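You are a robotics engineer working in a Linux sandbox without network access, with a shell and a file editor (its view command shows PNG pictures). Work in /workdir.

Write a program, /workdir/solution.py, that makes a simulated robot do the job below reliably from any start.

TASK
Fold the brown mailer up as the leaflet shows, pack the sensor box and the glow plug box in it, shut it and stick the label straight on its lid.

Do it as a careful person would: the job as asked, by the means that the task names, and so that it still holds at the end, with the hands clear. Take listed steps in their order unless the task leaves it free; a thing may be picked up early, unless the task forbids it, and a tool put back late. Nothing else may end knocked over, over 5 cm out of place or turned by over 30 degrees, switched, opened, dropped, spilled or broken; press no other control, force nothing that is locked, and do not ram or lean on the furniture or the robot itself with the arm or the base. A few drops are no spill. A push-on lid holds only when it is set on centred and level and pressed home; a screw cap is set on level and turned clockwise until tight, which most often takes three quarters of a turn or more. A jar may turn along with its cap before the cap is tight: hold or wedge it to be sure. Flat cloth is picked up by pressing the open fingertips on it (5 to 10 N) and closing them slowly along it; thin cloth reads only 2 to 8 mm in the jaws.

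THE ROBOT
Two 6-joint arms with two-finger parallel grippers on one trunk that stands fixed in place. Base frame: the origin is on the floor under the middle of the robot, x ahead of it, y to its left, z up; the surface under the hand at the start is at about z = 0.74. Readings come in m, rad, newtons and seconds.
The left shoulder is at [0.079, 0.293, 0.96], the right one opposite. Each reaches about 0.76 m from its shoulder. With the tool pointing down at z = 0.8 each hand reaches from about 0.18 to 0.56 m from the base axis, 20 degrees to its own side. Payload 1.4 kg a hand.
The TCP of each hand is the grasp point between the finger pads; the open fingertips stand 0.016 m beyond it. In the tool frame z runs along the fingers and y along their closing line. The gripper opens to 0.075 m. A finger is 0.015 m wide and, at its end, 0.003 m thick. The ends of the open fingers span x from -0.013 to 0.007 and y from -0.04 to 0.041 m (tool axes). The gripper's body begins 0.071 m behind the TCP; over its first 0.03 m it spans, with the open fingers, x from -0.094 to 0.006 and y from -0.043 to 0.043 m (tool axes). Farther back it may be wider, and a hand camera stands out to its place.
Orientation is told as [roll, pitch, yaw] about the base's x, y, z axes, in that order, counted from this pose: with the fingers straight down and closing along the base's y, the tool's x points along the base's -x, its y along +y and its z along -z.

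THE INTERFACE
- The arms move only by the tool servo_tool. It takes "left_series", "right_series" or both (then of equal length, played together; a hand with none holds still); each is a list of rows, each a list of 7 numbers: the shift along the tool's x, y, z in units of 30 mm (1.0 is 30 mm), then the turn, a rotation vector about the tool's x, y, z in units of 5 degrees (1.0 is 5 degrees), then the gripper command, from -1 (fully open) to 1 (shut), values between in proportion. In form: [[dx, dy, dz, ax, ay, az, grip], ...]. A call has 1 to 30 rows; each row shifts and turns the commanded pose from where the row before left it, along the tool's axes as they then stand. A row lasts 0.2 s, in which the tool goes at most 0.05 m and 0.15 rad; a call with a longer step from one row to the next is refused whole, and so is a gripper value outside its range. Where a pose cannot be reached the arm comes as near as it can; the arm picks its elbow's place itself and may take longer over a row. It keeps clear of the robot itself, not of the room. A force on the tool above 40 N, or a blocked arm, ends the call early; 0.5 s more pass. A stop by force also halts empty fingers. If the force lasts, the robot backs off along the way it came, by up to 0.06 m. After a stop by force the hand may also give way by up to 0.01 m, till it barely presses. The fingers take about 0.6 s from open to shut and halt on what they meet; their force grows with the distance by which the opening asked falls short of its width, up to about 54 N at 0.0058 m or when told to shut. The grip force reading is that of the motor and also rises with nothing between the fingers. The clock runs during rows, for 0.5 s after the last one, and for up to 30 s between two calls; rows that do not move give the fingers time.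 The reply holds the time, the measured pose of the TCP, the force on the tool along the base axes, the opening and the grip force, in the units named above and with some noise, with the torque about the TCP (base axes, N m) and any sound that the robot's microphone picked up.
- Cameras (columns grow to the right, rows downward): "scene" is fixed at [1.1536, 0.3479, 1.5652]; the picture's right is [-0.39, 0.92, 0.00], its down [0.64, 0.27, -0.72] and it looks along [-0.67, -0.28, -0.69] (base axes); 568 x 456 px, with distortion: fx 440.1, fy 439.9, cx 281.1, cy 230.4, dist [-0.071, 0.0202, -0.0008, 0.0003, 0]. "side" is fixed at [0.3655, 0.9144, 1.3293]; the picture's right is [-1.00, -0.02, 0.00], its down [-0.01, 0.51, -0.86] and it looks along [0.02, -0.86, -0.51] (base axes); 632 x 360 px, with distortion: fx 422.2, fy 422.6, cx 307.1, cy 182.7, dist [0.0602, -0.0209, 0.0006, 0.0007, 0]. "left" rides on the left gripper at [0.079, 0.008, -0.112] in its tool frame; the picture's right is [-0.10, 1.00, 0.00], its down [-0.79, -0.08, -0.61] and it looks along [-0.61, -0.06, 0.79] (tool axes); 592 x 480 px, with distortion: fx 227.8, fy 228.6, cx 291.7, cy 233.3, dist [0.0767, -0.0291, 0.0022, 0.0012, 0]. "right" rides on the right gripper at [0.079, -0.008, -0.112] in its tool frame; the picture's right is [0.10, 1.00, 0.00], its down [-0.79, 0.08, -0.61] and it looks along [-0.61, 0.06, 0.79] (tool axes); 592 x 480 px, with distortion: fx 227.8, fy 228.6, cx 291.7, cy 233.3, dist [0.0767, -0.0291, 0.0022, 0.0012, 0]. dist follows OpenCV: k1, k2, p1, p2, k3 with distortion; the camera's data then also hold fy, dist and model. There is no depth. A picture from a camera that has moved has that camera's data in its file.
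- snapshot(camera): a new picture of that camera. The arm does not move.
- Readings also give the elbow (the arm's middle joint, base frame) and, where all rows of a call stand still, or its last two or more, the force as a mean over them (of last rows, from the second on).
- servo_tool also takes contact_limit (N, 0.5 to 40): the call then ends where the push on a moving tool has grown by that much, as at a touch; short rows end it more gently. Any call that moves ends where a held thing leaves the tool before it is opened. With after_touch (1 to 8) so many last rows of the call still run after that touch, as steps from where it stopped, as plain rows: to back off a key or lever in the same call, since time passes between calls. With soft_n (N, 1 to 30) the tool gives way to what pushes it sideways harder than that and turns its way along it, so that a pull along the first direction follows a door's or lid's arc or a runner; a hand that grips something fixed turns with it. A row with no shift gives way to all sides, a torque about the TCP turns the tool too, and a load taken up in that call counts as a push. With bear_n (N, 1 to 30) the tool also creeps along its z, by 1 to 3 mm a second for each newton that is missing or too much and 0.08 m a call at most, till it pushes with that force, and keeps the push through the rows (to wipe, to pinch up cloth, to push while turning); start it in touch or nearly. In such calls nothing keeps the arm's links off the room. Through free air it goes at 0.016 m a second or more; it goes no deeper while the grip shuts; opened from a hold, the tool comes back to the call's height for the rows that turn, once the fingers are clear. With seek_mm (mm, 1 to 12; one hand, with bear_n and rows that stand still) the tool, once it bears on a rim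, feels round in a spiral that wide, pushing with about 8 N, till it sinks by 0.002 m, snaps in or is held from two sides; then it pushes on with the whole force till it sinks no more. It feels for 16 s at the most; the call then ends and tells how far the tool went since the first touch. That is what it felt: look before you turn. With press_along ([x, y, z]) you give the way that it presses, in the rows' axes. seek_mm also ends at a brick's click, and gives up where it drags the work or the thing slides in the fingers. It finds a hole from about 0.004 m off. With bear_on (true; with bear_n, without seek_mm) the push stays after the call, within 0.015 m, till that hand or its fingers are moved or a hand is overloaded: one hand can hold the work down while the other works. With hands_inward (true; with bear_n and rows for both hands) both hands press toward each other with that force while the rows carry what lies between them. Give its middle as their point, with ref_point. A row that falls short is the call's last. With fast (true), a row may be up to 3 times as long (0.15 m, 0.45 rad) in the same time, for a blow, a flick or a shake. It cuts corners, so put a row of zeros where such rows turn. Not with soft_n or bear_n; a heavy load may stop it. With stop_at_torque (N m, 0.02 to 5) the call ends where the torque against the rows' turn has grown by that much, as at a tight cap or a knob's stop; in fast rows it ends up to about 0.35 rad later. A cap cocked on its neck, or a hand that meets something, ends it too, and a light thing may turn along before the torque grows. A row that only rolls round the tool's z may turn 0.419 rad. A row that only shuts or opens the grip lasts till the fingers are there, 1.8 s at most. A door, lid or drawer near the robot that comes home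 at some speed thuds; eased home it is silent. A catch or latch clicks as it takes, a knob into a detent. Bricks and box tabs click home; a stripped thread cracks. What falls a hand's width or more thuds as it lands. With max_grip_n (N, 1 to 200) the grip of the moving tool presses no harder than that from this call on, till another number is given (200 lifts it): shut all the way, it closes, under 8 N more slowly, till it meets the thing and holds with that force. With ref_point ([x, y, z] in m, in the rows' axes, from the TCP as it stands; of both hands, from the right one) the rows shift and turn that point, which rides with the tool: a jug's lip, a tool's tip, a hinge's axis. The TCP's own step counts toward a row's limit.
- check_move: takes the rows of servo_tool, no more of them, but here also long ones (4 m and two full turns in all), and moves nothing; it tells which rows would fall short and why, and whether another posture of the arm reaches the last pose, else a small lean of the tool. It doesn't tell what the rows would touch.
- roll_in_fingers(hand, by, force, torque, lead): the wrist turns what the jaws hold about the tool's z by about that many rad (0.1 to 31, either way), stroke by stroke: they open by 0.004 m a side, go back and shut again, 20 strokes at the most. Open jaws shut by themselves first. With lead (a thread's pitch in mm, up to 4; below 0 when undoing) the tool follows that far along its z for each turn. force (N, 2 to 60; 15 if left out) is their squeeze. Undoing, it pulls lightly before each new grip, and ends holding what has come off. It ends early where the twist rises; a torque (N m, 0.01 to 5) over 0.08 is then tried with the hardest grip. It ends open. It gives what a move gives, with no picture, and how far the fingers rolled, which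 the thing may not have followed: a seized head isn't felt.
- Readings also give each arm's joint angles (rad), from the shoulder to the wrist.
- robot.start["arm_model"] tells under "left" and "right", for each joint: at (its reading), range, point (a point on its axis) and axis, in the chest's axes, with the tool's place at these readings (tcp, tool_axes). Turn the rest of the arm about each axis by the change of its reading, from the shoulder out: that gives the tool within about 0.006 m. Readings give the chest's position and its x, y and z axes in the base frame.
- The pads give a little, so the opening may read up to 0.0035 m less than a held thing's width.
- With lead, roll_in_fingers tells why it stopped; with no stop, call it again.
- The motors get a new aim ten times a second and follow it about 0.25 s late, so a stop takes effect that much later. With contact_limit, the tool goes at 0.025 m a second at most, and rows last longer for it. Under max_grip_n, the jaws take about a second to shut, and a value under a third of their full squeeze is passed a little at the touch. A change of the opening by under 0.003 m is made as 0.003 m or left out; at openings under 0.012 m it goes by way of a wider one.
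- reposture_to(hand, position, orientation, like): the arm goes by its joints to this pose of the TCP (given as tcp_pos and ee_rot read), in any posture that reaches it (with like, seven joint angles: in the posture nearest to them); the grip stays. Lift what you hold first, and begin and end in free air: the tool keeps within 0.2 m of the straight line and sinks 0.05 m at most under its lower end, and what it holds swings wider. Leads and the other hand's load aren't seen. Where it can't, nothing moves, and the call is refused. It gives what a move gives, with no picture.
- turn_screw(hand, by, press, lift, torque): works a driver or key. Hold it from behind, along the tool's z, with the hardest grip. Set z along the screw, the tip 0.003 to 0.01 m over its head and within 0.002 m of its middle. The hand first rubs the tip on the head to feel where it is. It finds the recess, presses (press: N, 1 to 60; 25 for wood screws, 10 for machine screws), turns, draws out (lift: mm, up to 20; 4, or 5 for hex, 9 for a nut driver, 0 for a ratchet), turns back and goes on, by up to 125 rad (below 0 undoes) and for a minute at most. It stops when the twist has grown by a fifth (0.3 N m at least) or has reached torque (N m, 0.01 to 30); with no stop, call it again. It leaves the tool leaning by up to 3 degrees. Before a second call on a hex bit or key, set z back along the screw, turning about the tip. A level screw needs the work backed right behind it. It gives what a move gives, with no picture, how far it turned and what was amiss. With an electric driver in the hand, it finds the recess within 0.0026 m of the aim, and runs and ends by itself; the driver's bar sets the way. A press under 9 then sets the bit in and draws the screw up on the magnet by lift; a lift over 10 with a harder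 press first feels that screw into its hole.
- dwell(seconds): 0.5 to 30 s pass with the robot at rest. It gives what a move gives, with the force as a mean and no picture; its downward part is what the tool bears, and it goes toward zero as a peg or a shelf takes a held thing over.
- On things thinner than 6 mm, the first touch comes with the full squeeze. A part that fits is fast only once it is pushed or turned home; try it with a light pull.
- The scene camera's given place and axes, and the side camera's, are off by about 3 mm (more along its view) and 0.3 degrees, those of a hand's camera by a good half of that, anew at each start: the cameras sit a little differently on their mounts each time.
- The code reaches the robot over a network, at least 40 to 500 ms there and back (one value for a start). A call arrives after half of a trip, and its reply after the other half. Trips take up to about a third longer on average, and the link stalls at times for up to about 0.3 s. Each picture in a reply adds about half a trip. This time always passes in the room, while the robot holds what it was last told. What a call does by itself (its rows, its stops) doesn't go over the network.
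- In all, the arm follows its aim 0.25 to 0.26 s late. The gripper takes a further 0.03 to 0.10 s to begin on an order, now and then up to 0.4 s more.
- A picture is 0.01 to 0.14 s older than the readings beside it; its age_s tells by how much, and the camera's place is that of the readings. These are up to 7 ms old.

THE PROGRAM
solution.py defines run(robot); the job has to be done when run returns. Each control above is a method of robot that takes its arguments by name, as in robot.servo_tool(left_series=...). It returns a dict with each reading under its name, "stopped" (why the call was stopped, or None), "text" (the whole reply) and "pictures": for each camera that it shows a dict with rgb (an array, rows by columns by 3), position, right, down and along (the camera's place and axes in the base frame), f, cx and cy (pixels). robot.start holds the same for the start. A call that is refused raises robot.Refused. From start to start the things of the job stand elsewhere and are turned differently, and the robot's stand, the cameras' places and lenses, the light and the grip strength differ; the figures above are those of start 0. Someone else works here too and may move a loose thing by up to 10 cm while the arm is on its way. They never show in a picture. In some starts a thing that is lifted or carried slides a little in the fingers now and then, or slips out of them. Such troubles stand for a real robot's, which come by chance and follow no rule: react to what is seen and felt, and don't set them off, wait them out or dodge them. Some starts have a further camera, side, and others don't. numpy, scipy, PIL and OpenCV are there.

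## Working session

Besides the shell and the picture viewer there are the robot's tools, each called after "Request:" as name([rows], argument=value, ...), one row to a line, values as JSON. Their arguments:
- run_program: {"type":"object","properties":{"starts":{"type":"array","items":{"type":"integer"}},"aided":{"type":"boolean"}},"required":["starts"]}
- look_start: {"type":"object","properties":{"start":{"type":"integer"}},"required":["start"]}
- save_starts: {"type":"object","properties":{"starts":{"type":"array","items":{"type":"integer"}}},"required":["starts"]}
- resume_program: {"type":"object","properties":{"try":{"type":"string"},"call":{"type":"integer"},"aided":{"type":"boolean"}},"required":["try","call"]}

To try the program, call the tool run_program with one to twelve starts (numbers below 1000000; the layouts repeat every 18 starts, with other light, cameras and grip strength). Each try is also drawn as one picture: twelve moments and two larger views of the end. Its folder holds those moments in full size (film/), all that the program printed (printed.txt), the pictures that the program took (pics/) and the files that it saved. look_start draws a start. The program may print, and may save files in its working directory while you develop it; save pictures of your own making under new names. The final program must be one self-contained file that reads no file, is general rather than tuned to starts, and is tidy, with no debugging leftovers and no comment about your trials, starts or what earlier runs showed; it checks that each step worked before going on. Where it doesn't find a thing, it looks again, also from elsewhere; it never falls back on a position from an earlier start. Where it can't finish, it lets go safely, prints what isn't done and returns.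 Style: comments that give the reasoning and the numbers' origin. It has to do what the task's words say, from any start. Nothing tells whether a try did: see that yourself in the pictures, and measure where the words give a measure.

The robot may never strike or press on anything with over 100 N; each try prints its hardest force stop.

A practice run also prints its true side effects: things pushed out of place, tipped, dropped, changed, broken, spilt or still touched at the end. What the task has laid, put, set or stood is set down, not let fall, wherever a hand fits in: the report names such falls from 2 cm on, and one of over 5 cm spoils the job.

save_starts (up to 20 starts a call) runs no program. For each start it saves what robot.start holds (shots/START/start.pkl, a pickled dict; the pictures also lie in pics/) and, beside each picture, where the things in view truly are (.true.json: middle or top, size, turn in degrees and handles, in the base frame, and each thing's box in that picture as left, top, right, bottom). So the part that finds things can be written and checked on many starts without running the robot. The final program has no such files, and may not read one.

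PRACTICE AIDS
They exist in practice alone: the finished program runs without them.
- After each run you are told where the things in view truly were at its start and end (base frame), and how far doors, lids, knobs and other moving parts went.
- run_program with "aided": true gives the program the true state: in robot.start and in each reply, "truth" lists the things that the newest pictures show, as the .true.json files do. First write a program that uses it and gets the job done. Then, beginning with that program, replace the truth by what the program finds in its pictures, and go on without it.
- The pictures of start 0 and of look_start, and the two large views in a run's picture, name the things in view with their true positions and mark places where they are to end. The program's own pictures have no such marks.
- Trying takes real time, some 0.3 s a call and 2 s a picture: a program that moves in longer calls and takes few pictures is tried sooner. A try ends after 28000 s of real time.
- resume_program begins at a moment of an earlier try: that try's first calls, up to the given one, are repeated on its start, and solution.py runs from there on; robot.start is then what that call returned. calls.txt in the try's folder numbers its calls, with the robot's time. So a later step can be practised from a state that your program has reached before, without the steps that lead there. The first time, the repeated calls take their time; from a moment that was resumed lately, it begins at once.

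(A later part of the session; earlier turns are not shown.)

```bash
cd /workdir && cat src/40_vision.py
```

```text
# ------------------------------------------------------------------ pictures

class View:
    """One picture, its lens, and the camera's pose (read at first, then corrected)."""

    def __init__(self, camera, picture, joints):
        self.camera, self.joints = camera, joints
        self.rgb = np.asarray(picture["rgb"])
        self.height, self.width = self.rgb.shape[:2]
        self.focal = np.array([picture["f"], picture.get("fy", picture["f"])])
        self.centre = np.array([picture["cx"], picture["cy"]])
        self.dist = np.array(picture.get("dist", np.zeros(5)), float)
        axes = np.array([picture[k] for k in ("right", "down", "along")], float).T
        self.read = pose(picture["position"], Rotation.from_matrix(axes).as_matrix())
        self.pose = self.read
        self.jitter = np.zeros(6)
        # Logarithms turn the light's strength and a camera's colour cast into plain offsets.
        logs = np.log(self.rgb.astype(np.float32) + 6)
        self.warmth = cv2.GaussianBlur(logs[..., 0] - logs[..., 2], (0, 0), 0.7)
        self.light = cv2.GaussianBlur(logs.mean(-1), (0, 0), 0.6)

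    @property
    def eye(self):
        return self.pose[:3, 3]

    def project(self, P):
        """Pixels of base-frame points; those far outside the view land far outside the picture."""
        c = (np.asarray(P, float) - self.eye) @ self.pose[:3, :3]
        xy = c[..., :2] / np.maximum(c[..., 2:], 1e-3)
        x, y = xy[..., 0], xy[..., 1]
        r2 = x * x + y * y
        near = np.minimum(r2, 3.0)      # the distortion polynomial holds only inside the picture
        k1, k2, p1, p2, k3 = self.dist
        radial = 1 + near * (k1 + near * (k2 + near * k3))
        fade = near / np.maximum(r2, 1e-12)
        u = x * radial + fade * (2 * p1 * x * y + p2 * (r2 + 2 * x * x))
        v = y * radial + fade * (2 * p2 * x * y + p1 * (r2 + 2 * y * y))
        return np.clip(np.stack([u, v], -1) * self.focal + self.centre, -2e4, 2e4)

    def rays(self, uv):
        """Base-frame directions through pixels."""
        K = np.array([[self.focal[0], 0, self.centre[0]], [0, self.focal[1], self.centre[1]], [0, 0, 1]])
        xy = cv2.undistortPoints(np.asarray(uv, float).reshape(-1, 1, 2), K, self.dist)[:, 0]
        return unit(np.c_[xy, np.ones(len(xy))] @ self.pose[:3, :3].T)

    def on_level(self, uv, z):
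        """Where the rays through pixels meet the level z."""
        d = self.rays(uv)
        return self.eye + d * ((z - self.eye[2]) / np.minimum(d[:, 2], -1e-6))[:, None]

    def holds(self, uv, border=3):
        return ((uv[..., 0] > border) & (uv[..., 0] < self.width - 1 - border)
                & (uv[..., 1] > border) & (uv[..., 1] < self.height - 1 - border))

    @staticmethod
    def sample(image, uv, order=1):
        return map_coordinates(image, [uv[..., 1], uv[..., 0]], order=order, mode="nearest")

    def fill(self, mask, P, value=1):
        cv2.fillPoly(mask, [np.round(self.project(P) * 8).astype(np.int32)], value, shift=3)


def hidden_by_panels(poses, eye, P, owner):
    """Which of the points P lie behind a panel other than their own."""
    hidden = np.zeros(len(P), bool)
    for k, name in enumerate(NAMES):
        back = inverse(poses[name])
        e, p = apply(back, eye), apply(back, P)
        rise = p[:, 2] - e[2]
        t = (CARD / 2 - e[2]) / np.where(np.abs(rise) < 1e-9, 1e-9, rise)
        ahead = (owner != k) & (t > 0) & ((1 - t) * np.linalg.norm(p - e, axis=1) > 0.004)
        hit = (e + t[:, None] * (p - e))[:, :2]
        a = PANELS[name][3]
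        b = np.roll(a, -1, 0)
        spans = (a[:, 1] > hit[:, 1:]) != (b[:, 1] > hit[:, 1:])
        cross = a[:, 0] + (hit[:, 1:] - a[:, 1]) * (b[:, 0] - a[:, 0]) / np.where(b[:, 1] == a[:, 1], 1, b[:, 1] - a[:, 1])
        hidden |= ahead & ((spans & (hit[:, :1] < cross)).sum(1) % 2 == 1)
    return hidden


def mailer_mask(view, poses):
    mask = np.zeros((view.height, view.width), np.uint8)
    for name in NAMES:
        for z in (0, CARD):
            view.fill(mask, apply(poses[name], np.c_[OUTLINES[name], np.full(len(OUTLINES[name]), z)]))
    return cv2.morphologyEx(mask, cv2.MORPH_CLOSE, np.ones((3, 3), np.uint8))


def silhouette(view, poses):
    """Points of the model that lie on its outline in this picture, with their outward pixel directions."""
    frames = np.array([poses[name] for name in NAMES])[RIM_OWNER]
    P = np.einsum("nij,nj->ni", frames[:, :3, :3], RIM_PLACE) + frames[:, :3, 3]
    N = np.einsum("nij,nj->ni", frames[:, :3, :3], RIM_NORMAL)
    up = frames[:, :3, 2]
    uv = view.project(P)
    along = view.project(P + 1e-4 * np.cross(up, N)) - uv
    n = unit(np.c_[along[:, 1], -along[:, 0]])
    n *= np.sign(((view.project(P + 1e-4 * N) - uv) * n).sum(1))[:, None]
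    # Of the card's two faces, the one that stands farther out draws the outline.
    P = P + up * (CARD / 2) * np.sign(((view.project(P + 1e-4 * up) - uv) * n).sum(1))[:, None]
    uv = view.project(P)
    mask = mailer_mask(view, poses)
    free = view.holds(uv, 5)
    for d in (2.0, 4.0):
        free &= view.sample(mask, uv + d * n, 0) == 0
    return P[free], n[free], RIM_OWNER[free]


def find_edges(view, P, n, reach, blocked):
    """Pixel offsets along n to where brown card ends, and which of them were found."""
    steps = np.arange(-reach - 3, reach + 3.01, 0.5)
    line = view.project(P)[:, None] + steps[None, :, None] * n[:, None]
    warmth, light = view.sample(view.warmth, line), view.sample(view.light, line)
    usable = view.holds(line, 1) & (view.sample(blocked, line, 0) == 0)
    # Card is about 0.45 warmer than the table; the dark gripper and the shadowed floor give no edge.
    drop = (warmth[:, :-6] - warmth[:, 6:]) * usable[:, :-6] * usable[:, 6:]
    drop *= (light[:, 6:] > np.log(55)) & (light[:, :-6] > np.log(28))
    steps = steps[3:-3]
    best = np.clip(np.argmax(drop * (1 - 0.35 * np.abs(steps) / reach), 1), 3, len(steps) - 4)
    rows, window = np.arange(len(P))[:, None], best[:, None] + np.arange(-3, 4)
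    peak = drop[rows[:, 0], best]
    weight = np.maximum(drop[rows, window] - 0.5 * peak[:, None], 1e-6)
    seen = usable[:, len(usable[0]) // 2] if len(P) else np.zeros(0, bool)
    return (weight * steps[window]).sum(1) / weight.sum(1), peak > 0.17, seen


ANCESTRY = np.zeros((len(NAMES), len(CREASES)), bool)
for _k, _name in enumerate(NAMES):
    while _name != "floor":
        ANCESTRY[_k, CREASES.index(_name)] = True
        _name = PANELS[_name][0]


def twist_pose(T, twist):
    """T shifted by twist[:3] and turned in place by twist[3:]."""
    return pose(T[:3, 3] + twist[:3], turn(twist[3:]) @ T[:3, :3])


class Tracker:
    """One Kalman filter for the mailer, both arms' errors and the fixed cameras' errors.

    The mailer's outline is known, so each picture of it both finds the mailer and
    calibrates the camera that took it, and with a hand camera the arm.
    """

    def __init__(self, chains):
        self.chains = chains
        spreads = {"mailer": np.r_[0.1, 0.1, 1.0, np.full(len(CREASES), 1e-3)]}
        spreads.update({hand: ARM_SPREAD for hand in HANDS})
        spreads.update({camera: np.r_[[0.004] * 3, [rad(0.3)] * 3] for camera in ("scene", "side")})
        ends = np.cumsum([len(s) for s in spreads.values()])
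        self.part = {key: slice(end - len(s), end) for (key, s), end in zip(spreads.items(), ends)}
        self.x = np.zeros(ends[-1])
        self.cov = np.diag(np.concatenate(list(spreads.values())) ** 2)

    def __getitem__(self, key):
        return self.x[self.part[key]]

    @property
    def frame(self):
        return pose([self.x[0], self.x[1], TABLE], turn(Z * self.x[2]))

    def angle(self, crease):
        return deg(self.x[3 + CREASES.index(crease)])

    def doubt(self, crease):
        i = 3 + CREASES.index(crease)
        return deg(np.sqrt(self.cov[i, i]))

    def _forget(self, i, value, spread):
        self.x[i] = value
        self.cov[i, :] = self.cov[:, i] = 0
        self.cov[i, i] = spread ** 2

    def expect(self, crease, angle, spread):
        """Start afresh on a crease that has been worked on (degrees)."""
        self._forget(3 + CREASES.index(crease), rad(angle), rad(spread))

    def expect_place(self, place, spread, turn_spread):
        for i, s in enumerate((spread, spread, turn_spread)):
            self._forget(i, place[i], s)

    def loosen(self, spread, turn_spread):
        """The mailer may have slid by about this much."""
        self.cov[:3, :3] += np.diag([spread, spread, turn_spread]) ** 2

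    def camera_pose(self, view, error=None):
        error = self[view.camera] if error is None else error
        if view.camera not in HANDS:
            return twist_pose(view.read, error)
        chain, q = self.chains[view.camera], view.joints[view.camera]
        seat = inverse(chain.tip(q)) @ view.read
        return chain.tip(q, error) @ twist_pose(seat, np.r_[error[19:22], error[16:19]])

    def place(self, view):
        view.pose = twist_pose(self.camera_pose(view), view.jitter)

    def _camera_slope(self, view):
        """How the camera's pose changes with each of its error terms."""
        error = self[view.camera]
        T = self.camera_pose(view)
        moved = [self.camera_pose(view, error + 1e-5 * e) for e in np.eye(len(error))]
        return np.array([np.r_[M[:3, 3] - T[:3, 3], turn_of(M[:3, :3] @ T[:3, :3].T)] for M in moved]).T / 1e-5

    def robot_mask(self, view):
        """Pixels that the arms may cover, drawn as rows of discs along their links."""
        mask = np.zeros((view.height, view.width), np.uint8)
        for hand in HANDS:
            if hand == view.camera:
                continue
            chain, q = self.chains[hand], view.joints[hand]
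            points, T = chain.links(q)[1], chain.tip(q, self[hand])
            wrist, palm = apply(T, [-0.044, 0, -0.17]), apply(T, [-0.044, 0, -0.10])
            rods = [(points[0], points[2], 0.055), (points[2], points[3], 0.055), (points[3], points[4], 0.05),
                    (points[4], wrist, 0.045), (wrist, palm, 0.045)]
            for a, b, radius in rods:
                P = np.linspace(a, b, 12)
                depth = (P - view.eye) @ view.pose[:3, 2]
                for uv, d in zip(view.project(P), depth):
                    if d > 0.05 and view.holds(uv, -150):
                        cv2.circle(mask, tuple(uv.astype(int)), int(view.focal[0] * radius / d), 1, -1)
        return mask

    def _slopes(self, view, poses, P, n, owner):
        """Change of each point's pixel along n with the mailer's state and with the camera's pose."""
        uv = view.project(P)
        g = np.stack([((view.project(P + 1e-5 * e) - uv) * n).sum(1) for e in (X, Y, Z)], 1) / 1e-5
        moment = np.cross(P, g)
        columns = [g[:, 0], g[:, 1], (moment - np.cross(poses["floor"][:3, 3], g))[:, 2]]
        for i, name in enumerate(CREASES):
            point, axis = apply(poses[name], PANELS[name][1]), poses[name][:3, :3] @ PANELS[name][2]
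            columns.append((moment - np.cross(point, g)) @ axis * ANCESTRY[owner, i])
        return np.array(columns).T, -np.c_[g, moment - np.cross(view.eye, g)]

    def update(self, views, reaches=(12, 8, 5, 3, 3)):
        """Fit everything to the outline in these pictures, searching that many pixels round by round.

        Returns the share of the expected outline that was found in place.
        """
        prior, information = self.x.copy(), np.linalg.inv(self.cov)
        slope = [self._camera_slope(view) for view in views]
        blocked = []
        for view in views:
            self.place(view)
            blocked.append(self.robot_mask(view))
        # Play in the joints leaves each hand picture about 0.6 mm and 0.1 degrees off the arm's model.
        play = {True: np.r_[[0.0006] * 3, [rad(0.1)] * 3], False: np.r_[[0.0002] * 3, [rad(0.02)] * 3]}
        size, count = len(self.x), len(views)
        for reach in reaches:
            poses, found = panel_poses(self["mailer"]), []
            for view, mask in zip(views, blocked):
                self.place(view)
                P, n, owner = silhouette(view, poses)
                offset, good, seen = find_edges(view, P, n, reach, mask)
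                by_mailer, by_camera = self._slopes(view, poses, P, n, owner)
                J = np.zeros((len(P), size + 6 * count))
                J[:, self.part["mailer"]] = by_mailer
                J[:, self.part[view.camera]] = by_camera @ slope[len(found)]
                J[:, size + 6 * len(found):][:, :6] = by_camera
                found.append((J, offset, good, seen, owner))
            J, offset, good, seen, owner = (np.concatenate(part) for part in zip(*found))
            known = np.diag(np.r_[np.zeros(size), np.concatenate([play[v.camera in HANDS] for v in views]) ** -2.0])
            known[:size, :size] = information
            away = np.r_[self.x - prior, np.concatenate([view.jitter for view in views])]
            step, rest = np.zeros(len(away)), offset
            for _ in range(4):
                # Neighbouring points share their errors, so each counts as 1.2 px, not its true 0.3 px.
                weight = good / (1 + (rest / max(0.7, reach / 4)) ** 2) / max(1.2, reach / 3) ** 2
                normal = (J.T * weight) @ J + known
                step = np.linalg.solve(normal, (J.T * weight) @ offset - known @ away)
                rest = offset - J @ step
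            self.x += step[:size]
            for view, jitter in zip(views, step[size:].reshape(-1, 6)):
                view.jitter = view.jitter + jitter
        self.cov = np.linalg.inv(normal)[:size, :size]
        for view in views:
            self.place(view)
        return (good & (np.abs(rest) < 1.5)).sum() / max(1, (good | seen).sum())


def find_blank(views, tracker):
    """Rough x, y and yaw of the flat blank: its outline is slid and turned over a map of brown."""
    cell, cells = 0.005, 260
    origin = np.array([-0.15, -0.65])
    grid = np.stack(np.meshgrid(*[origin[i] + cell * np.arange(cells) for i in (0, 1)]), -1)
    level = np.dstack([grid, np.full(grid.shape[:2], TABLE + CARD)])
    votes = np.zeros(grid.shape[:2], np.float32)
    for view in views:
        tracker.place(view)
        uv = view.project(level)
        light, warmth = view.sample(view.light, uv), view.sample(view.warmth, uv)
        usable = view.holds(uv) & (view.sample(tracker.robot_mask(view), uv, 0) == 0)
        table = usable & (light > np.percentile(light[usable], 75))
        extra = warmth - np.median(warmth[table])
        votes += usable * (light > np.median(light[table]) - 1.1) * np.clip((extra - 0.22) / 0.1, -1, 1)
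    best, half = (-np.inf,), 62
    for yaw in rad(np.arange(-180, 180, 3)):
        shape = np.zeros((2 * half + 1,) * 2, np.uint8)
        for name in NAMES:
            corners = PANELS[name][3] @ turn(Z * yaw)[:2, :2].T / cell + half
            cv2.fillPoly(shape, [np.round(corners * 8).astype(np.int32)], 1, shift=3)
        pattern = 2.0 * shape - cv2.dilate(shape, np.ones((9, 9), np.uint8))
        score = cv2.matchTemplate(votes, pattern.astype(np.float32), cv2.TM_CCORR)
        row, column = np.unravel_index(np.argmax(score), score.shape)
        best = max(best, (score[row, column] / shape.sum(), *(origin + cell * (np.array([column, row]) + half)), yaw))
    return np.array(best[1:]), best[0]
```

```bash
cd /workdir && cat dev/harness.py dev/bench.py dev/build.py dev/reach.py dev/show.py dev/lib.py dev/x9.py tmp/b2.py
```

```text
# ================= DEV HARNESS =================
import pickle, base64, traceback, zlib
np.set_printoptions(precision=1,suppress=True,linewidth=200)
class Spy:
    def __init__(s,robot):
        s.r=robot; s.start=robot.start; s.n=0; s.log=[]; s.truth={}; s.last=robot.start; s.rig=None; s.tag=''
        s.note(robot.start)
    def note(s,r):
        for t in r.get('truth') or []: s.truth[t['name']]=t
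    def __getattr__(s,name):
        f=getattr(s.r,name)
        def call(**kw):
            s.n+=1
            r=f(**kw)
            e=dict(n=s.n,name=name,kw=kw,tag=s.tag,r={k:v for k,v in r.items() if k not in('pictures','text','truth')})
            if name=='snapshot':
                c=kw['camera']; p=dict(r['pictures'][c]); p['rgb']=cv2.imencode('.png',np.asarray(p['rgb']))[1].tobytes(); e['pic']=p; e['truth']=r.get('truth'); s.note(r)
                e['q']={h:np.array(s.last[h+'_joint angles'])[JOINTS] for h in HANDS}; e['w']={h:s.last[h+'_gripper_width'] for h in HANDS}
            elif 'time_s' in r:
                s.last=r
                x=[f'{k}: {v}' for k,v in r.items() if k not in s.start and 'allow' not in k and 'mean force' not in k and 'stops so far' not in k and not k.startswith('stopped in') and k not in('truth','pictures')]
                if r['stopped'] or x: print(f'   [{s.n}] !!',r['stopped'] or '',*x)
                if STRICT and (r['stopped'] and 'force' in r['stopped'] or any('out of reach' in k for k in r)): s.log.append(e); raise RuntimeError('short')
            if s.rig is not None:
                e['x']=s.rig.tracker.x.copy(); e['qd']={h:s.rig.arms[h].q.copy() for h in HANDS}; e['lead']={h:s.rig.arms[h].lead.copy() for h in HANDS}; e['push']={h:s.rig.arms[h].push.copy() for h in HANDS}
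                if name=='snapshot': e['cov']=s.rig.tracker.cov.astype('f8').copy()
            s.log.append(e)
            return r
        return call
SPY=None; CKPT={}; STRICT=True
def say(*a): print(f'[{SPY.n} t={SPY.last["time_s"]:.0f}]',*a)
def dump_state(g):
    d={k:v for k,v in g.__dict__.items() if k not in('robot','chains','arms','tracker','reading','fixed_cameras','film','show') and not callable(v)}
    return dict(n=SPY.n,x=g.tracker.x.copy(),cov=g.tracker.cov.copy(),arms={h:{k:(v.copy() if hasattr(v,'copy') else v) for k,v in a.__dict__.items() if k!='chain'} for h,a in g.arms.items()},
                model=SPY.model,chest=SPY.chest,cams=g.fixed_cameras,extra=pickle.loads(pickle.dumps(d)),reading={k:v for k,v in SPY.last.items() if k not in('pictures','truth')},truth=dict(SPY.truth))
def ckpt(g,name):
    CKPT[name]=dump_state(g); SPY.tag=name; print(f'== ckpt {name} call {SPY.n} t={SPY.last["time_s"]:.0f}')
TRUE={n:'brown mailer '+{'front':'front wall','back':'back wall','tuck':'tuck flap'}.get(n,n).replace('outer','outer wall').replace('inner','inner wall').replace('top','wall top').replace('wing','lid wing') for n in CREASES}
def short(n): return ''.join(w[0] for w in n.split()).upper() if ' ' in n else n
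def true_state():
    m=SPY.truth['brown mailer']; return np.r_[m['centre'][:2],rad(m['yaw']),[rad(SPY.truth.get(TRUE[n],{}).get('now',0)) for n in CREASES]]
LAST=np.zeros(3+len(CREASES))
def text(x,diff=False):
    keep=np.abs(x-LAST)>0.012 if diff else np.abs(x)>0.035
    t=(f'({x[0]*1000:.0f},{x[1]*1000:.0f},{deg(x[2]):.0f}) ' if not diff or np.abs((x-LAST)[:3]*[1,1,0.1]).max()>0.0015 else '')
    if diff:
        LAST[3:][keep[3:]]=x[3:][keep[3:]]
        if t: LAST[:3]=x[:3]
    return t+' '.join(f'{short(n)}={deg(a):.0f}' for n,a,k in zip(CREASES,x[3:],keep[3:]) if k)
def true_text():
    m=SPY.truth.get('brown mailer')
    return text(true_state(),True)+(f" TILT {m['tilt']} z {m['centre'][2]}" if m['tilt'] else '') if m else ''
def peek(g,*cams,tag=''):
    old=SPY.tag; SPY.tag=tag or old
    for c in cams or ('scene',): SPY.snapshot(camera=c)
    SPY.tag=old; say(tag,'|',true_text())
def where(g,h,tag=''):
    M=inverse(g.tracker.frame); a=apply(M,g.tip(h)[:3,3])*1000; b=apply(M,g.goal(h)[:3,3])*1000
    say(tag,h,'at',a,'off',a-b,'F',M[:3,:3]@g.force(h),'w %.1f'%(g.width(h)*1000))
def run(robot):
    global SPY
    SPY=Spy(robot)
    st=pickle.loads(zlib.decompress(base64.b64decode(RESUME))) if RESUME else None
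    if st:
        SPY.start=dict(st['reading']); SPY.start.update(arm_model=st['model'],pictures={c:None for c in st['cams']}); SPY.start['chest position']=st['chest']; SPY.n=st['n']; SPY.last=SPY.start; SPY.truth=st['truth']
    SPY.model=SPY.start['arm_model']; SPY.chest=SPY.start['chest position']
    g=make(SPY); SPY.rig=g
    if st:
        g.tracker.x=st['x']; g.tracker.cov=st['cov']; g.__dict__.update(st['extra'])
        for h in HANDS: g.arms[h].__dict__.update(st['arms'][h])
    try: experiment(g)
    except Exception: traceback.print_exc(limit=-4)
    ckpt(g,'end')
    pickle.dump(dict(log=SPY.log,ckpt=CKPT,model=SPY.model,chest=SPY.chest,start=None if st else robot.start),open('log.pkl','wb'))
class Aided(Job):
    film=('scene',)
    def look(s,*cams):
        old=SPY.tag; SPY.tag='look'; views=[s.view(c) for c in cams or s.fixed_cameras+list(HANDS)]; SPY.tag=old
        x=true_state(); tr=s.tracker
        for n in ('sensor box','glow plug box'):
            t=SPY.truth[n]; h=np.array(t['size'])/2; s.things[n]=block(pose(t['centre'],turn(Z*rad(t['yaw']))),-h,h)
        t=SPY.truth['label']; s.things.setdefault('feeder',block(pose(t['centre'],turn(Z*rad(t['yaw']))),mm(-62,-42,-75),mm(62,105,12)))
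        if np.linalg.norm(x[:2]-tr.x[:2])>0.003 or abs(wrap(x[2]-tr.x[2]))>rad(1.2): tr.expect_place(x[:3],0.001,rad(0.5))
        else: tr.loosen(0.001,rad(0.3))
        for n,a in zip(CREASES,x[3:]): tr.expect(n,deg(a),0.5)
        f=tr.update(views,(6,4,3,3)); say('look %.2f'%f,true_text(),'err',(tr.x[:2]-x[:2])*1000,'%.1f'%deg(tr.x[2]-x[2]))
    show=None
    def trace(s,label,az=None,el=None):
        if s.show is not None and label not in s.show: return
        M=s.tracker.frame[:3,:3].T; t=''
        for h in HANDS:
            if 0.01<np.abs(s.arms[h].push[:3]).max() and abs(s.arms[h].push[2]+HOLD_N)>0.01: t+=f" {h[0]} off{-M@s.behind(h)*1000} F{M@s.arms[h].push[:3]} "
        t+=' w%.1f/%.1f'%(s.width('left')*1000,s.width('right')*1000)
        if az is not None:
            old=SPY.tag; SPY.tag=label
            for c in s.film: SPY.snapshot(camera=c)
            SPY.tag=old; t+=' | '+true_text()
        say(label,t.replace('[ ','[').replace('  ',' '))
def make(robot): return (Aided if AIDED else Job)(robot)
AIDED=True
def calibrate(g):
    tr=g.tracker; S=g.robot.start['pictures']
    v=g.view('scene',S['scene']); pl,sc=find_blank([v],tr); tr.expect_place(pl,0.01,0.05); tr.update([v])
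    for h in HANDS: tr.update([g.view(h,S[h])],(30,20,12,8,5,3,3))
    fits=[]
    for h in HANDS:
        s=-SIDE[h]; g.park(OTHER[h])
        for d,a,lean,tw in [((0,0.04,0.15),180,0,0),((0.02,0.04,0.11),130,35,130),((0.0,0.07,0.12),80,20,160),((0.04,0.08,0.11),160,45,75),((-0.03,0.04,0.11),220,35,120),((0.0,0.12,0.10),170,25,-110)]:
            for t in np.linspace(0,1,8):
                c=np.r_[tr.x[:2]*(1-t)+t*np.array([0.36,s*0.12]),TABLE]; T=tool(c+np.array(d)*[1,s,1],heading(s*rad(a)),lean,heading(s*rad(tw))); q=g.chains[h].angles(T)
                if g.chains[h].margin(q)>0.2 and clearance(arm_balls(g.chains[h],q,0),[BEAM])>0.03: break
            g.reach(h,Aim(T,0)); fits.append(tr.update([g.view(h)]))
    g.park(h); say('cal',np.array(fits)*100,text(tr['mailer']),'true',true_text())
"""My own rough bench model (from my measurements) with a robot-like interface, to try motions quickly."""
import os; os.environ['MUJOCO_GL']='disable'; os.environ['OPENBLAS_NUM_THREADS']='1'
from scipy.spatial import ConvexHull
import sys; sys.path.insert(0,'/workdir/dev')
import mujoco, pickle, copy
from lib import *
_D=pickle.load(open('/workdir/runs/005_start5/log.pkl','rb')); MODEL,CHEST=_D['model'],_D['chest']; del _D
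def S(v): return ' '.join('%.6g'%x for x in np.ravel(v))
def Q(R): return S(Rotation.from_matrix(R).as_quat()[[3,0,1,2]])
def slab(rows,s): return np.array([(x,s*y,z) for z,x0,x1,t in rows for x in (x0,x1) for y in (0,t)])/1000
BOXES={'sensor box':((75,42,21),0.06,'0.1 0.6 0.2 1'),'glow plug box':((115,30,19),0.05,'0.1 0.2 0.8 1')}
def xml(place,boxes,P):
    A=[];B=[];ACT=[];EQ=[]
    def mesh(name,V,extra): A.append(f'<mesh name="{name}" vertex="{S(V)}"/>'); return f'<geom type="mesh" mesh="{name}" {extra}/>'
    def panel(n):
        par,pt,ax,o=PANELS[n]; o=o.copy(); k=n.replace(' ','_')
        if n=='front': o=np.array([(-90,-54),(90,-54),(90,-120.3),(-90,-120.3)])/1000
        if 'outer' in n: o[:,1]*=0.995
        if 0: o=np.array([(a,b) for a in (o[:,0].min(),o[:,0].max()) for b in (o[:,1].min(),o[:,1].max())])
        V=np.vstack([np.c_[o,np.full(len(o),z)] for z in (0.0001,CARD-0.0001)])
        s=f'<body name="{k}" '+(f'pos="{place[0]} {place[1]} {TABLE}" quat="{Q(turn(Z*place[2]))}"><freejoint name="mailer"/>' if n=='floor' else '>')
        if n!='floor':
            L=np.ptp(o@ax[:2]) if 'wing' not in n else 0.096
            s+=f'<joint name="{k}" pos="{S(pt)}" axis="{S(ax)}" range="-1.22 3.3" stiffness="{P["k"]*L*10}" damping="{0.03*L*2}" armature="0.00005" frictionloss="0.01" solreffriction="0.004 1" solimpfriction="0.99 0.999 0.001"/>'
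        ex=f'class="card" density="{P["rho"]}"'
        if len(o)==4 and 'inner' not in n and 'top' not in n: c=(V.max(0)+V.min(0))/2; s+=f'<geom type="box" pos="{S(c)}" size="{S(np.ptp(V,axis=0)/2)}" {ex}/>'
        else: s+=mesh(k,V,ex)
        return s+''.join(panel(m) for m in NAMES if PANELS[m][0]==n)+'</body>'
    B.append(panel('floor'))
    for n,(x,y,a) in boxes.items():
        sz,kg,c=BOXES[n]; B.append(f'<body name="{n}" pos="{x} {y} {TABLE+sz[2]/2000}" quat="{Q(turn(Z*a))}"><freejoint/><geom type="box" size="{S(np.array(sz)/2000)}" mass="{kg}" rgba="{c}" contype="1" conaffinity="7" friction="0.4"/></body>')
    for i,h in enumerate(HANDS):
        ch=Chain(MODEL[h],np.array(CHEST)); T,pts,axs=ch.links(ch.at); s=''; cc=f'class="arm" contype="{2<<i}" conaffinity="{7-(2<<i)}"'
        hub=pts[4]+axs[4]*((apply(T,[-0.044,0,0])-pts[4])@axs[4]); cm=np.vstack([pts[1:],apply(T,[-0.044,0,-0.135])])
        for j in range(6):
            s+=f'<body name="{h}{j}" gravcomp="1"><inertial pos="{S(cm[j])}" mass="{max(LINK_KG[j],0.2)}" diaginertia="0.001 0.001 0.001"/><joint name="{h}{j}" pos="{S(pts[j])}" axis="{S(axs[j])}" ref="{ch.at[j]}" range="{S(ch.range[j])}" frictionloss="{LAG[j]*STIFFNESS[j]*P["jf"]}" solreffriction="0.004 1" solimpfriction="0.99 0.999 0.001" armature="{0.03 if j<3 else 0.005}"/>'
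            if j==1: s+=f'<geom type="capsule" fromto="{S(pts[1])} {S(pts[2])}" size="0.035" {cc}/>'
            if j==2: s+=f'<geom type="capsule" fromto="{S(pts[2])} {S(pts[3])}" size="0.033" {cc}/>'
            if j==3: s+=f'<geom type="capsule" fromto="{S(pts[3])} {S(hub+unit(pts[4]-hub)*0.05)}" size="0.03" {cc}/>'
            if j==4: s+=f'<geom type="capsule" fromto="{S(hub)} {S(hub+unit(pts[4]-hub)*0.055)}" size="0.032" {cc}/>'
            ACT.append(f'<position joint="{h}{j}" kp="{P["ks"]/(1/STIFFNESS[j]+FLEX[j])}" kv="{7 if j<3 else 1.0}"/>')
        s+=f'<body name="{h}tip" pos="{S(T[:3,3])}" quat="{Q(T[:3,:3])}" gravcomp="1">'
        s+=f'<geom type="box" pos="-0.04 0 -0.087" size="0.054 0.045 0.015" mass="0.001" {cc}/><geom type="capsule" fromto="-0.044 0 -0.12 -0.044 0 -0.175" size="0.031" mass="0.001" {cc}/>'
        s+=f'<geom type="capsule" fromto="-0.02 0 -0.137 0.08 0 -0.137" size="0.006" mass="0.001" {cc}/><geom type="box" pos="0.088 0 -0.136" size="0.014 0.014 0.014" mass="0.001" {cc}/>'
        for sg,n in ((1,'a'),(-1,'b')):
            s+=f'<body name="{h}{n}" gravcomp="1"><joint name="{h}{n}" type="slide" axis="0 {sg} 0" range="0 0.0376" armature="0.3" damping="20"/>'
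            s+=mesh(f'{h}{n}1',slab([(0,-4,7,2.8),(-3,-6,8,3.6),(-16,-10,9,7.5),(-50,-12,12,17),(-72,-12,13,21)],sg),f'mass="0.02" {cc}')
            s+=mesh(f'{h}{n}2',slab([(-15,-9,0,7),(-33,-30,0,11),(-50,-49,0,17),(-72,-70,0,21)],sg),f'mass="0.02" {cc}')
            s+=mesh(f'{h}{n}3',slab([(-56,-55,-50,18),(-62,-94,-50,20),(-72,-94,-50,21)],sg),f'mass="0.02" {cc}')+'</body>'
        B.append(s+'</body>'*7); EQ.append(f'<joint joint1="{h}a" joint2="{h}b" solref="0.004 1" solimp="0.99 0.999 0.001"/>')
        ACT.append(f'<position joint="{h}a" kp="18000" kv="200" forcerange="-108 108"/>')
    return f'''<mujoco><compiler angle="radian"/><option timestep="0.002" integrator="implicitfast" cone="elliptic" impratio="10"><flag multiccd="enable"/></option>
<visual><global offwidth="900" offheight="700"/><headlight ambient=".45 .45 .45" diffuse=".5 .5 .5" specular="0 0 0"/></visual>
<default><geom solref="0.008 1" solimp="0.95 0.99 0.0005"/><default class="card"><geom rgba=".8 .6 .35 1" friction="{P["mc"]}" contype="1" conaffinity="7"/></default>
<default class="arm"><geom rgba=".35 .35 .38 1" friction="{P["mf"]}"/></default></default><asset>{"".join(A)}</asset>
<worldbody><light pos="1 0.6 2" dir="-0.6 -0.5 -1" diffuse=".3 .3 .3" directional="true" castshadow="false"/><geom name="table" type="plane" pos="0 0 {TABLE}" size="1 1 .1" rgba=".8 .8 .78 1" friction="{P["mt"]}" priority="1" contype="1" conaffinity="7"/>
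<geom name="beam" type="box" pos="{S((BEAM[1]+BEAM[2])/2)}" size="{S((BEAM[2]-BEAM[1])/2)}" rgba=".3 .3 .3 .4" contype="1" conaffinity="7"/>{"".join(B)}</worldbody>
<equality>{"".join(EQ)}</equality><actuator>{"".join(ACT)}</actuator></mujoco>'''
PAR=dict(k=0.15,rho=170,mt=0.4,mc=0.4,mf=0.6,jf=0.9,ks=1.0,share=0.55)
class Bench:
    Refused=RuntimeError
    def __init__(s,place=(0.37,0,-90),angles={},boxes={},**P):
        s.P={**PAR,**P}; s.m=m=mujoco.MjModel.from_xml_string(xml((place[0],place[1],rad(place[2])),boxes,s.P)); s.d=d=mujoco.MjData(m); s.boxes=list(boxes); s.boxes0=boxes
        s.ch={h:Chain(MODEL[h],np.array(CHEST)) for h in HANDS}; s.ad={h:m.joint(h+'0').qposadr[0] for h in HANDS}
        s.cj=np.array([m.joint(n.replace(' ','_')).qposadr[0] for n in CREASES]); s.ci=np.array([m.joint(n.replace(' ','_')).id for n in CREASES]); s.k0=m.jnt_stiffness[s.ci].copy()
        for n,a in angles.items():
            for k,c in enumerate(CREASES):
                if c==n or c.endswith(' '+n): d.qpos[s.cj[k]]=rad(a)
        m.qpos_spring[s.cj]=d.qpos[s.cj]; s.peak=0; m.dof_frictionloss[m.jnt_dofadr[s.ci]]=s.k0*rad(0.7)
        s.cmd={};s.aim={};s.w={};s.wt={}; s.locked=set(); s.n=0; s.film=[]; s.ren=None; s.hits={}
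        for i,h in enumerate(HANDS):
            q=s.ch[h].angles(tool([0.32,-SIDE[h]*0.3,0.98],-X)); d.qpos[s.ad[h]:][:8]=[*q,0.0375,0.0375]; s.aim[h]=q; s.cmd[h]=s.ch[h].tip(q)@inverse(TIP); s.w[h]=s.wt[h]=0.075; d.ctrl[7*i:7*i+7]=[*q,0.0375]
        s.latch(); s.wait(0.3); s.start=s.read(); s.start.update({'arm_model':MODEL,'chest position':CHEST,'pictures':{}})
    def latch(s):
        for side in HANDS:
            k=[CREASES.index(f'{side} {n}') for n in ('outer','top','inner')]
            if side in s.locked: continue
< truncated lines 192-214 >
...ctrl[7*i:7*i+6]-q)*FLEX/(1/STIFFNESS+FLEX); r[h+'_joint angles']=list(np.insert(q,2,0)); r[h+'_gripper_width']=2*s.d.qpos[s.ad[h]+6]; r[h+'_finger_force']=abs(s.d.actuator_force[7*i+6])/2
            r[h+'_contact_force']=-np.linalg.lstsq(s.ch[h].jacobian(q).T,s.d.actuator_force[7*i:7*i+6],rcond=None)[0][:3]
        return r
    def servo_tool(s,max_grip_n=None,contact_limit=None,**kw):
        s.n+=1; rows={h:kw[h+'_series'] for h in HANDS if h+'_series' in kw}; short={}; s.click=False
        for k in range(len(next(iter(rows.values())))):
            new={}
            for h,R in rows.items():
                r=np.array(R[k]); assert np.linalg.norm(r[:3])*0.03<=0.0501 and np.linalg.norm(r[3:6])*rad(5)<=0.1501,('long row',r)
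                s.cmd[h]=s.cmd[h]@pose(r[:3]*0.03,turn(r[3:6]*rad(5))); q=s.ch[h].angles(s.cmd[h]@TIP); miss=-s.ch[h].margin(q); q=s.aim[h] if miss>0.5 else np.clip(q,*s.ch[h].range.T); new[h]=(s.aim[h],q)
                if miss>0.004: short[h+' hand out of reach']=miss
                s.wt[h]=(1-r[6])/2*0.075-(0.006 if r[6]>0.999 else 0)
                if max_grip_n: s.m.actuator_forcerange[7*HANDS.index(h)+6,0]=-2*min(54,max_grip_n)
            for t in range(20):
                for h,(a,b) in new.items(): s.aim[h]=a+(b-a)*(t+1)/20
                s.tick()
            s.note()
        s.wait(0.7); s.note(); r={**s.read(),**short}
        if s.click: r['sound']='click'
        return r
    def dwell(s,seconds): s.wait(seconds); return s.read()
    def contacts(s,least=0.3):
        out={}; f=np.zeros(6)
        for i,c in enumerate(s.d.contact):
            mujoco.mj_contactForce(s.m,s.d,i,f); n=tuple(s.m.geom(g).name or s.m.body(s.m.geom_bodyid[g]).name for g in c.geom); out[n]=out.get(n,0)+f[0]
        return {k:v for k,v in out.items() if v>least}
    def note(s):
        for k,v in s.contacts().items():
            if any(n[-1].isdigit() or n.endswith('tip') for n in k) or 'beam' in k or (k[0][:-1] in HANDS and k[1][:-1] in HANDS): s.hits[k]=max(s.hits.get(k,0),v)
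    def state(s):
        T=s.body('floor'); return np.r_[T[:2,3],np.arctan2(T[1,0],T[0,0]),s.d.qpos[s.cj]]
    def text(s):
        x=s.state(); T=s.body('floor'); ab=lambda n:''.join(w[0] for w in n.split()).upper() if ' ' in n else n
        return f'({x[0]*1000:.0f},{x[1]*1000:.0f},{deg(x[2]):.0f}) up {1000*(T[2,3]-TABLE):.0f} tilt {deg(np.arccos(min(1,T[2,2]))):.0f} '+' '.join(f'{ab(n)}={deg(a):.0f}' for n,a in zip(CREASES,x[3:]) if abs(a)>0.05)
    def shot(s,label='',az=0,el=30,span=0.44,size=(360,270)):
        m,d=s.m,s.d
        if s.ren is None:
            s.ren=[]; sph=unit(np.array([(np.cos(a)*np.cos(e),np.sin(a)*np.cos(e),np.sin(e)) for a in rad(np.arange(0,360,45)) for e in rad([-60,0,60])]))
                t,z=m.geom_type[g],m.geom_size[g]
                if t==7: i=m.geom_dataid[g]; V=m.mesh_vert[m.mesh_vertadr[i]:][:m.mesh_vertnum[i]].astype(float)
                elif t==6 and m.geom(g).name!='beam': V=np.array([(a,b,c) for a in(-1,1) for b in(-1,1) for c in(-1,1)])*z
                elif t==3 and m.body(m.geom_bodyid[g]).name[-1] not in '12': V=np.vstack([sph*z[0]+Z*z[1],sph*z[0]-Z*z[1]])
                else: continue
                H=ConvexHull(V); s.ren.append((g,V,H.simplices,H.equations[:,:3]))
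        x=s.state(); a=x[2]+rad(90+az); f=np.r_[np.cos(rad(el))*heading(a)[:2],-np.sin(rad(el))]; r=heading(a-np.pi/2); R=np.array([r,np.cross(f,r),f]); w,h=size
        im=np.full((h,w,3),225,np.uint8); zb=np.full((h,w),9.0); c=np.array([x[0],x[1],0.815])
        for g,V,F,N in s.ren:
            G=d.geom_xmat[g].reshape(3,3); P=(V@G.T+d.geom_xpos[g]-c)@R.T; uv=P[:,:2]*w/span+[w/2,h/2]; n=N@G.T@R.T; col=m.geom_rgba[g][2::-1]*255; bn=m.body(m.geom_bodyid[g]).name
            if 'ear' in bn or 'wing' in bn or bn=='tuck' or 'inner' in bn: col=col*[0.8,0.85,1.1]
            for t,nn in zip(F,n):
                if nn[2]>-1e-3: continue
                p=uv[t]; lo=np.maximum(np.floor(p.min(0)).astype(int),0); hi=np.minimum(np.ceil(p.max(0)).astype(int)+1,size)
                if (hi<=lo).any(): continue
                k=np.zeros((hi[1]-lo[1],hi[0]-lo[0]),np.uint8); cv2.fillConvexPoly(k,((p-lo)*8).astype(np.int32),1,shift=3)
                z=np.clip(P[t[0],2]-(nn[0]*(np.arange(lo[0],hi[0])[None]-p[0,0])+nn[1]*(np.arange(lo[1],hi[1])[:,None]-p[0,1]))*span/w/nn[2],P[t,2].min(),P[t,2].max())
                Zb=zb[lo[1]:hi[1],lo[0]:hi[0]]; ok=(k>0)&(z<Zb); Zb[ok]=z[ok]; im[lo[1]:hi[1],lo[0]:hi[0]][ok]=np.clip(col*(0.7+0.5*nn@unit([0.4,-0.7,-0.6])),0,255)
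        im[np.abs(cv2.Laplacian(np.minimum(zb,1),cv2.CV_64F))>0.012]//=2; cv2.putText(im,label,(3,14),0,0.5,(0,0,255),1); s.film.append(im)
    def save(s): return dict(d=copy.copy(s.d),spring=s.m.qpos_spring.copy(),k=s.m.jnt_stiffness.copy(),fr=s.m.actuator_forcerange.copy(),py=copy.deepcopy((s.cmd,s.aim,s.w,s.wt,s.locked,s.peak)))
    def load(s,st):
        s.d=copy.copy(st['d']); s.m.qpos_spring[:]=st['spring']; s.m.jnt_stiffness[:]=st['k']; s.m.actuator_forcerange[:]=st['fr']; s.cmd,s.aim,s.w,s.wt,s.locked,s.peak=copy.deepcopy(st['py'])
class BJob(Job):
    noise=0
    def look(s,*a,**k):
        x=s.robot.state(); s.tracker.x[:len(x)]=x+s.noise*np.r_[0.001,0.001,0.007,np.full(len(x)-3,0.03)]*np.random.randn(len(x))
    show=None
    def trace(s,label,az=None,el=30):
        if s.show is not None and label not in s.show: return
        b=s.robot; c={k:v for k,v in b.contacts().items() if any(n[:-1] in HANDS or n[:-3] in HANDS for n in k)}
        print(f'{label:9s} t={b.d.time:.0f}',b.text(),'|',' '.join(f'{k[0]}/{k[1]}:{v:.0f}' for k,v in c.items()).replace('right','R').replace('left','L'),'| hits '+' '.join(f'{k[0]}/{k[1]}:{v:.0f}' for k,v in b.hits.items()) if b.hits else ''); b.hits={}
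        for a in ([] if az is None else np.atleast_1d(az)): b.shot(label,a,el)
def start(*a,**k):
    b=Bench(*a,**k); g=BJob(b); g.look(); return b,g
def keep(b,g,name): pickle.dump((b.save(),{h:{k:v for k,v in a.__dict__.items() if k!='chain'} for h,a in g.arms.items()},g.tracker.x,g.reading,b.P,b.boxes0),open(f'/workdir/tmp/bench_{name}.pkl','wb'))
def again(name):
    st,arms,x,r,P,boxes=pickle.load(open(f'/workdir/tmp/bench_{name}.pkl','rb')); b,g=start(boxes=boxes,**P); b.load(st); g.tracker.x=x; g.reading=r
    for h in HANDS: g.arms[h].__dict__.update(arms[h])
    return b,g
import contextlib,traceback,time
@contextlib.contextmanager
def trial(b,cols=4):
    t0=time.time()
    try: yield
    except Exception: traceback.print_exc(limit=-6); b.shot('error',60)
    print('%.0fs calls %d'%(time.time()-t0,b.n))
    if b.film: grid(b.film,cols)
import sys,glob,pickle,base64,zlib
# build.py exp.py [run ckpt]   |  build.py final
src=''.join(open(f).read() for f in sorted(glob.glob('/workdir/src/*.py')))
if sys.argv[1]!='final':
    res=''
    if len(sys.argv)>2:
        st=pickle.load(open(f'/workdir/runs/{sys.argv[2]}/log.pkl','rb'))['ckpt'][sys.argv[3]]
        res=base64.b64encode(zlib.compress(pickle.dumps(st))).decode(); print('resume',sys.argv[2],'call',st['n'])
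    src+=open('/workdir/dev/harness.py').read()+open(sys.argv[1]).read()+f'\nRESUME={res!r}\n'
compile(src,'solution.py','exec')
open('/workdir/solution.py','w').write(src)
import sys; sys.path.insert(0,'/workdir/dev')
from bench import *
CH={h:Chain(MODEL[h],np.array(CHEST)) for h in HANDS}
def frames(P):
    P=np.array(P,float); T=np.zeros((len(P),4,4)); c,s=np.cos(rad(P[:,2])),np.sin(rad(P[:,2]))
    T[:,0,0]=T[:,1,1]=c; T[:,0,1]=-s; T[:,1,0]=s; T[:,2,2]=T[:,3,3]=1; T[:,:2,3]=P[:,:2]; T[:,2,3]=TABLE; return T
def judge(hand,aim,P):
    q=CH[hand].angles(frames(P)@aim.at); m=CH[hand].margin(q); qq=np.nan_to_num(q)
    slack=np.minimum(qq-CH[hand].range[:,0],CH[hand].range[:,1]-qq); m=np.where(m==-1,-1,np.minimum(m,(3.1-qq[:,2]-0.0)*9))
    return m,slack.argmin(1)+1,clearance(arm_balls(CH[hand],qq,aim.width or 0),[BEAM])
def table(needs,P):
    print(' '*14+' '.join('%3.0f,%3.0f,%4.0f'%(p[0]*100,p[1]*100,p[2]) for p in P))
    for name,hand,aim in needs:
        m,j,c=judge(hand,aim,P); print('%-13s '%name+' '.join('   far      ' if a==-1 else ('%4.0f J%d '%(deg(a),b))+('B%3.0f'%(d*1000) if d<0.03 else '    ') for a,b,d in zip(m,j,c)))
def region(needs,yaws,xs=np.arange(0.46,0.27,-0.03),ys=np.arange(0.18,-0.13,-0.03)):
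    rows=['']*len(xs)
    for yaw in yaws:
        P=[(x,y,yaw) for x in xs for y in ys]; sc=np.full(len(P),9.)
        for name,hand,aim in needs:
            m,j,c=judge(hand,aim,P); sc=np.minimum(sc,np.minimum(deg(m)/2,c*1000/4))
        for i,r in enumerate(sc.reshape(len(xs),-1)): rows[i]+=''.join('.' if v<0 else str(int(v)) for v in r)+'  '
    print('     '+''.join('%-13d'%y for y in yaws)); print('\n'.join('%.2f '%x+r for x,r in zip(xs,rows)))
def mkstate(cx,cy,yaw,**ang):
    x=np.r_[cx,cy,rad(yaw),np.zeros(len(CREASES))]
    for n,a in ang.items():
        n=n.replace('_',' ')
        for k,c in enumerate(CREASES):
            if c==n or c.endswith(' '+n): x[3+k]=rad(a)
    return x
def off_panel(C,name,T):
    p=apply(inverse(T),C); o=PANELS[name][3]; e=np.roll(o,-1,0)-o; w=p[...,None,:2]-o
    t=np.clip((w*e).sum(-1)/(e*e).sum(-1),0,1); d=np.linalg.norm(w-t[...,None]*e,axis=-1).min(-1); cr=e[:,0]*w[...,1]-e[:,1]*w[...,0]
    ins=(np.abs(p[...,0])<0.09)&(p[...,1]<-0.054)&(p[...,1]>-0.1203) if name=='front' else (cr>=-2e-5).all(-1)|(cr<=2e-5).all(-1)
    return np.hypot(np.where(ins,0,d),np.maximum(np.abs(p[...,2]-CARD/2)-CARD/2,0))
def rate(hand,Ts,states,width=0,skip=2,names=NAMES,other=None):
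    """Ts (N,4,4) in mailer frame -> joint margin deg, clearance mm from panels, table, beam, other; worst over states"""
    out=np.full((len(Ts),5),999.)
    for i,st in enumerate(states):
        P=panel_poses(st); q=CH[hand].angles(P['floor']@Ts); m=CH[hand].margin(q); out[:,0]=np.minimum(out[:,0],deg(m)); ok=out[:,0]>0
        if not ok.any(): break
        C,r=arm_balls(CH[hand],q[ok],width); keep=np.ones(len(r),bool); keep[:skip]=False; keep[9:9+skip]=False; Ck,rk=C[:,keep],r[keep]
        new=np.c_[np.min([(off_panel(Ck,n,P[n])-rk).min(1) for n in names],0),(Ck[...,2]-rk-TABLE).min(1),clearance((C,r),[BEAM]),
                  np.ones(len(C)) if other is None else apart((C,r),arm_balls(CH[OTHER[hand]],CH[OTHER[hand]].angles(P['floor']@other.at),other.width or 0))]*1000
        out[ok,1:]=np.minimum(out[ok,1:],new)
    return out
def search(hand,side,points,states,cams=range(-180,180,15),leans=range(0,70,8),tos=range(-180,180,15),top=5,need=(15,8,5,20,35),**k):
    G=[(p,c,l,t) for p in points for l in leans for t in (tos if l else [0]) for c in cams]
    Ts=np.array([at(side,g[0],*g[1:]).at for g in G]); R=rate(hand,Ts,states,**k); sc=np.where(R[:,0]>0,(R/np.array(need)).min(1),-9)
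    for i in np.argsort(-sc)[:top]: print('  %.2f'%sc[i],G[i],R[i].round().astype(int))
def truth_of(st): return {t['name']:t for f in glob.glob(f'/workdir/shots/{st}/pics/*.true.json') for t in json.load(open(f))['things']}
def feeder_of(st):
    t=truth_of(st)['label']; return block(pose(t['centre'],turn(Z*rad(t['yaw']))),mm(-62,-42,-75),mm(62,105,12))
def table2(needs,P,things):
    print('   '+' '.join('%3.0f,%3.0f,%4.0f    '%(p[0]*100,p[1]*100,p[2]) for p in P))
    for k,(hand,aim) in enumerate(needs):
        m,j,c=judge(hand,aim,P); f=clearance(arm_balls(CH[hand],np.nan_to_num(CH[hand].angles(frames(P)@aim.at)),aim.width or 0),things)
        if min(m.min()/0.35,c.min()/0.03,f.min()/0.03)<1: print('%2d '%k+' '.join('   far          ' if a==-1 else ('%3.0f J%d '%(deg(a),b) if a<0.35 else ' '*7)+('B%3.0f'%(d*1000) if d<0.03 else '    ')+(' F%3.0f'%(e*1000) if e<0.03 else '     ') for a,b,d,e in zip(m,j,c,f)))
import sys; sys.path.insert(0,'/workdir/dev')
from lib import *
# show.py run cols size [first last] [cams]   -> crops about the mailer for fixed cameras
D=load(sys.argv[1]); cols=int(sys.argv[2]); size=int(sys.argv[3]); lo=int(sys.argv[4]) if len(sys.argv)>4 else 0; hi=int(sys.argv[5]) if len(sys.argv)>5 else 1e9
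cams=sys.argv[6].split(',') if len(sys.argv)>6 else None; span=float(sys.argv[7]) if len(sys.argv)>7 else 0.2
ims=[]
for e in D['snaps']:
    if not lo<=e['n']<=hi or (cams and cams!=['all'] and e['kw']['camera'] not in cams): continue
    v,tr=getview(D,e); im=v.rgb[:,:,::-1]
    if v.camera not in HANDS:
        c=np.r_[tr.x[:2],0.79]; uv=v.project(c); r=span*v.focal[0]/np.linalg.norm(c-v.eye); s=size/(2*r)
        im=cv2.warpAffine(im,np.array([[s,0,size/2-s*uv[0]],[0,s,size*0.4-s*uv[1]]]),(size,int(size*0.8)),flags=cv2.INTER_CUBIC)
    else: im=cv2.resize(im[::-1,::-1],(size,int(size*0.8)),interpolation=cv2.INTER_AREA)
    im=im.copy(); cv2.putText(im,f"{e['n']} {v.camera} {e['tag']}",(3,14),0,0.5,(0,0,255),2); ims.append(im)
print(len(ims)); grid(ims,cols)
import glob, pickle, sys, json, os
sys.path.insert(0,'/workdir/tmp')
for _f in sorted(glob.glob('/workdir/src/*.py')): exec(compile(open(_f).read(),_f,'exec'))
np.set_printoptions(precision=2,suppress=True,linewidth=200)
def draw(view,state,sc=1):
    im=cv2.resize(view.rgb[:,:,::-1],None,fx=sc,fy=sc,interpolation=cv2.INTER_CUBIC); poses=panel_poses(state)
    frames = np.array([poses[name] for name in NAMES])[RIM_OWNER]
    P = np.einsum("nij,nj->ni", frames[:, :3, :3], RIM_PLACE) + frames[:, :3, 3]
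    hid=hidden_by_panels(poses,view.eye,P,RIM_OWNER)
    for uv in view.project(P[~hid]): cv2.circle(im,tuple((((uv+0.5)*sc-0.5)*8).astype(int)),4,(255,0,0),-1,cv2.LINE_AA,3)
    return im
def grid(ims,cols,out='/workdir/tmp/a.png'):
    H=max(i.shape[0] for i in ims);W=max(i.shape[1] for i in ims)
    ims=[cv2.copyMakeBorder(np.ascontiguousarray(i),0,H-i.shape[0],0,W-i.shape[1],0) for i in ims]
    while len(ims)%cols: ims.append(np.zeros_like(ims[0]))
    cv2.imwrite(out,np.vstack([np.hstack(ims[i:i+cols]) for i in range(0,len(ims),cols)]))
def load(run):
    D=pickle.load(open(f'/workdir/runs/{run}/log.pkl','rb'))
    D['chains']={h:Chain(D['model'][h],np.array(D['chest'])) for h in HANDS}
    D['snaps']=[e for e in D['log'] if 'pic' in e]
    return D
def getview(D,e):
    p=dict(e['pic']); p['rgb']=cv2.imdecode(np.frombuffer(p['rgb'],np.uint8),1)
    v=View(e['kw']['camera'],p,e['q']); tr=Tracker(D['chains']); tr.x=e['x'].copy(); tr.cov=e['cov'].copy(); tr.place(v); v.widths=e['w']
    return v,tr
def experiment(g):
    g.film=('left',); g.seat_tabs('left'); g.look('left'); g.press_ridge('left'); g.look('left')
    g.release('right'); g.park('left'); g.press_ridge('right'); g.park('right'); g.look()
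import sys; sys.path.insert(0,'/workdir/dev')
from bench import *
ckpt=lambda g,n:keep(b,g,n); say=print
exec(open('/workdir/dev/x9.py').read())
b,g=start((0.402,0.093,-91),{'front':87,'back':83,'lid':-14,'tuck':18,'inner':16,'ear':-12,'right outer':90,'right top':90,'right inner':90,'right front ear':90,'right back ear':90})
with trial(b):
    g.hold_front('right'); a=side_grasp('right',24,50); g.go('right',backed(a,0.09)); g.arrive('right',a); experiment(g)
```

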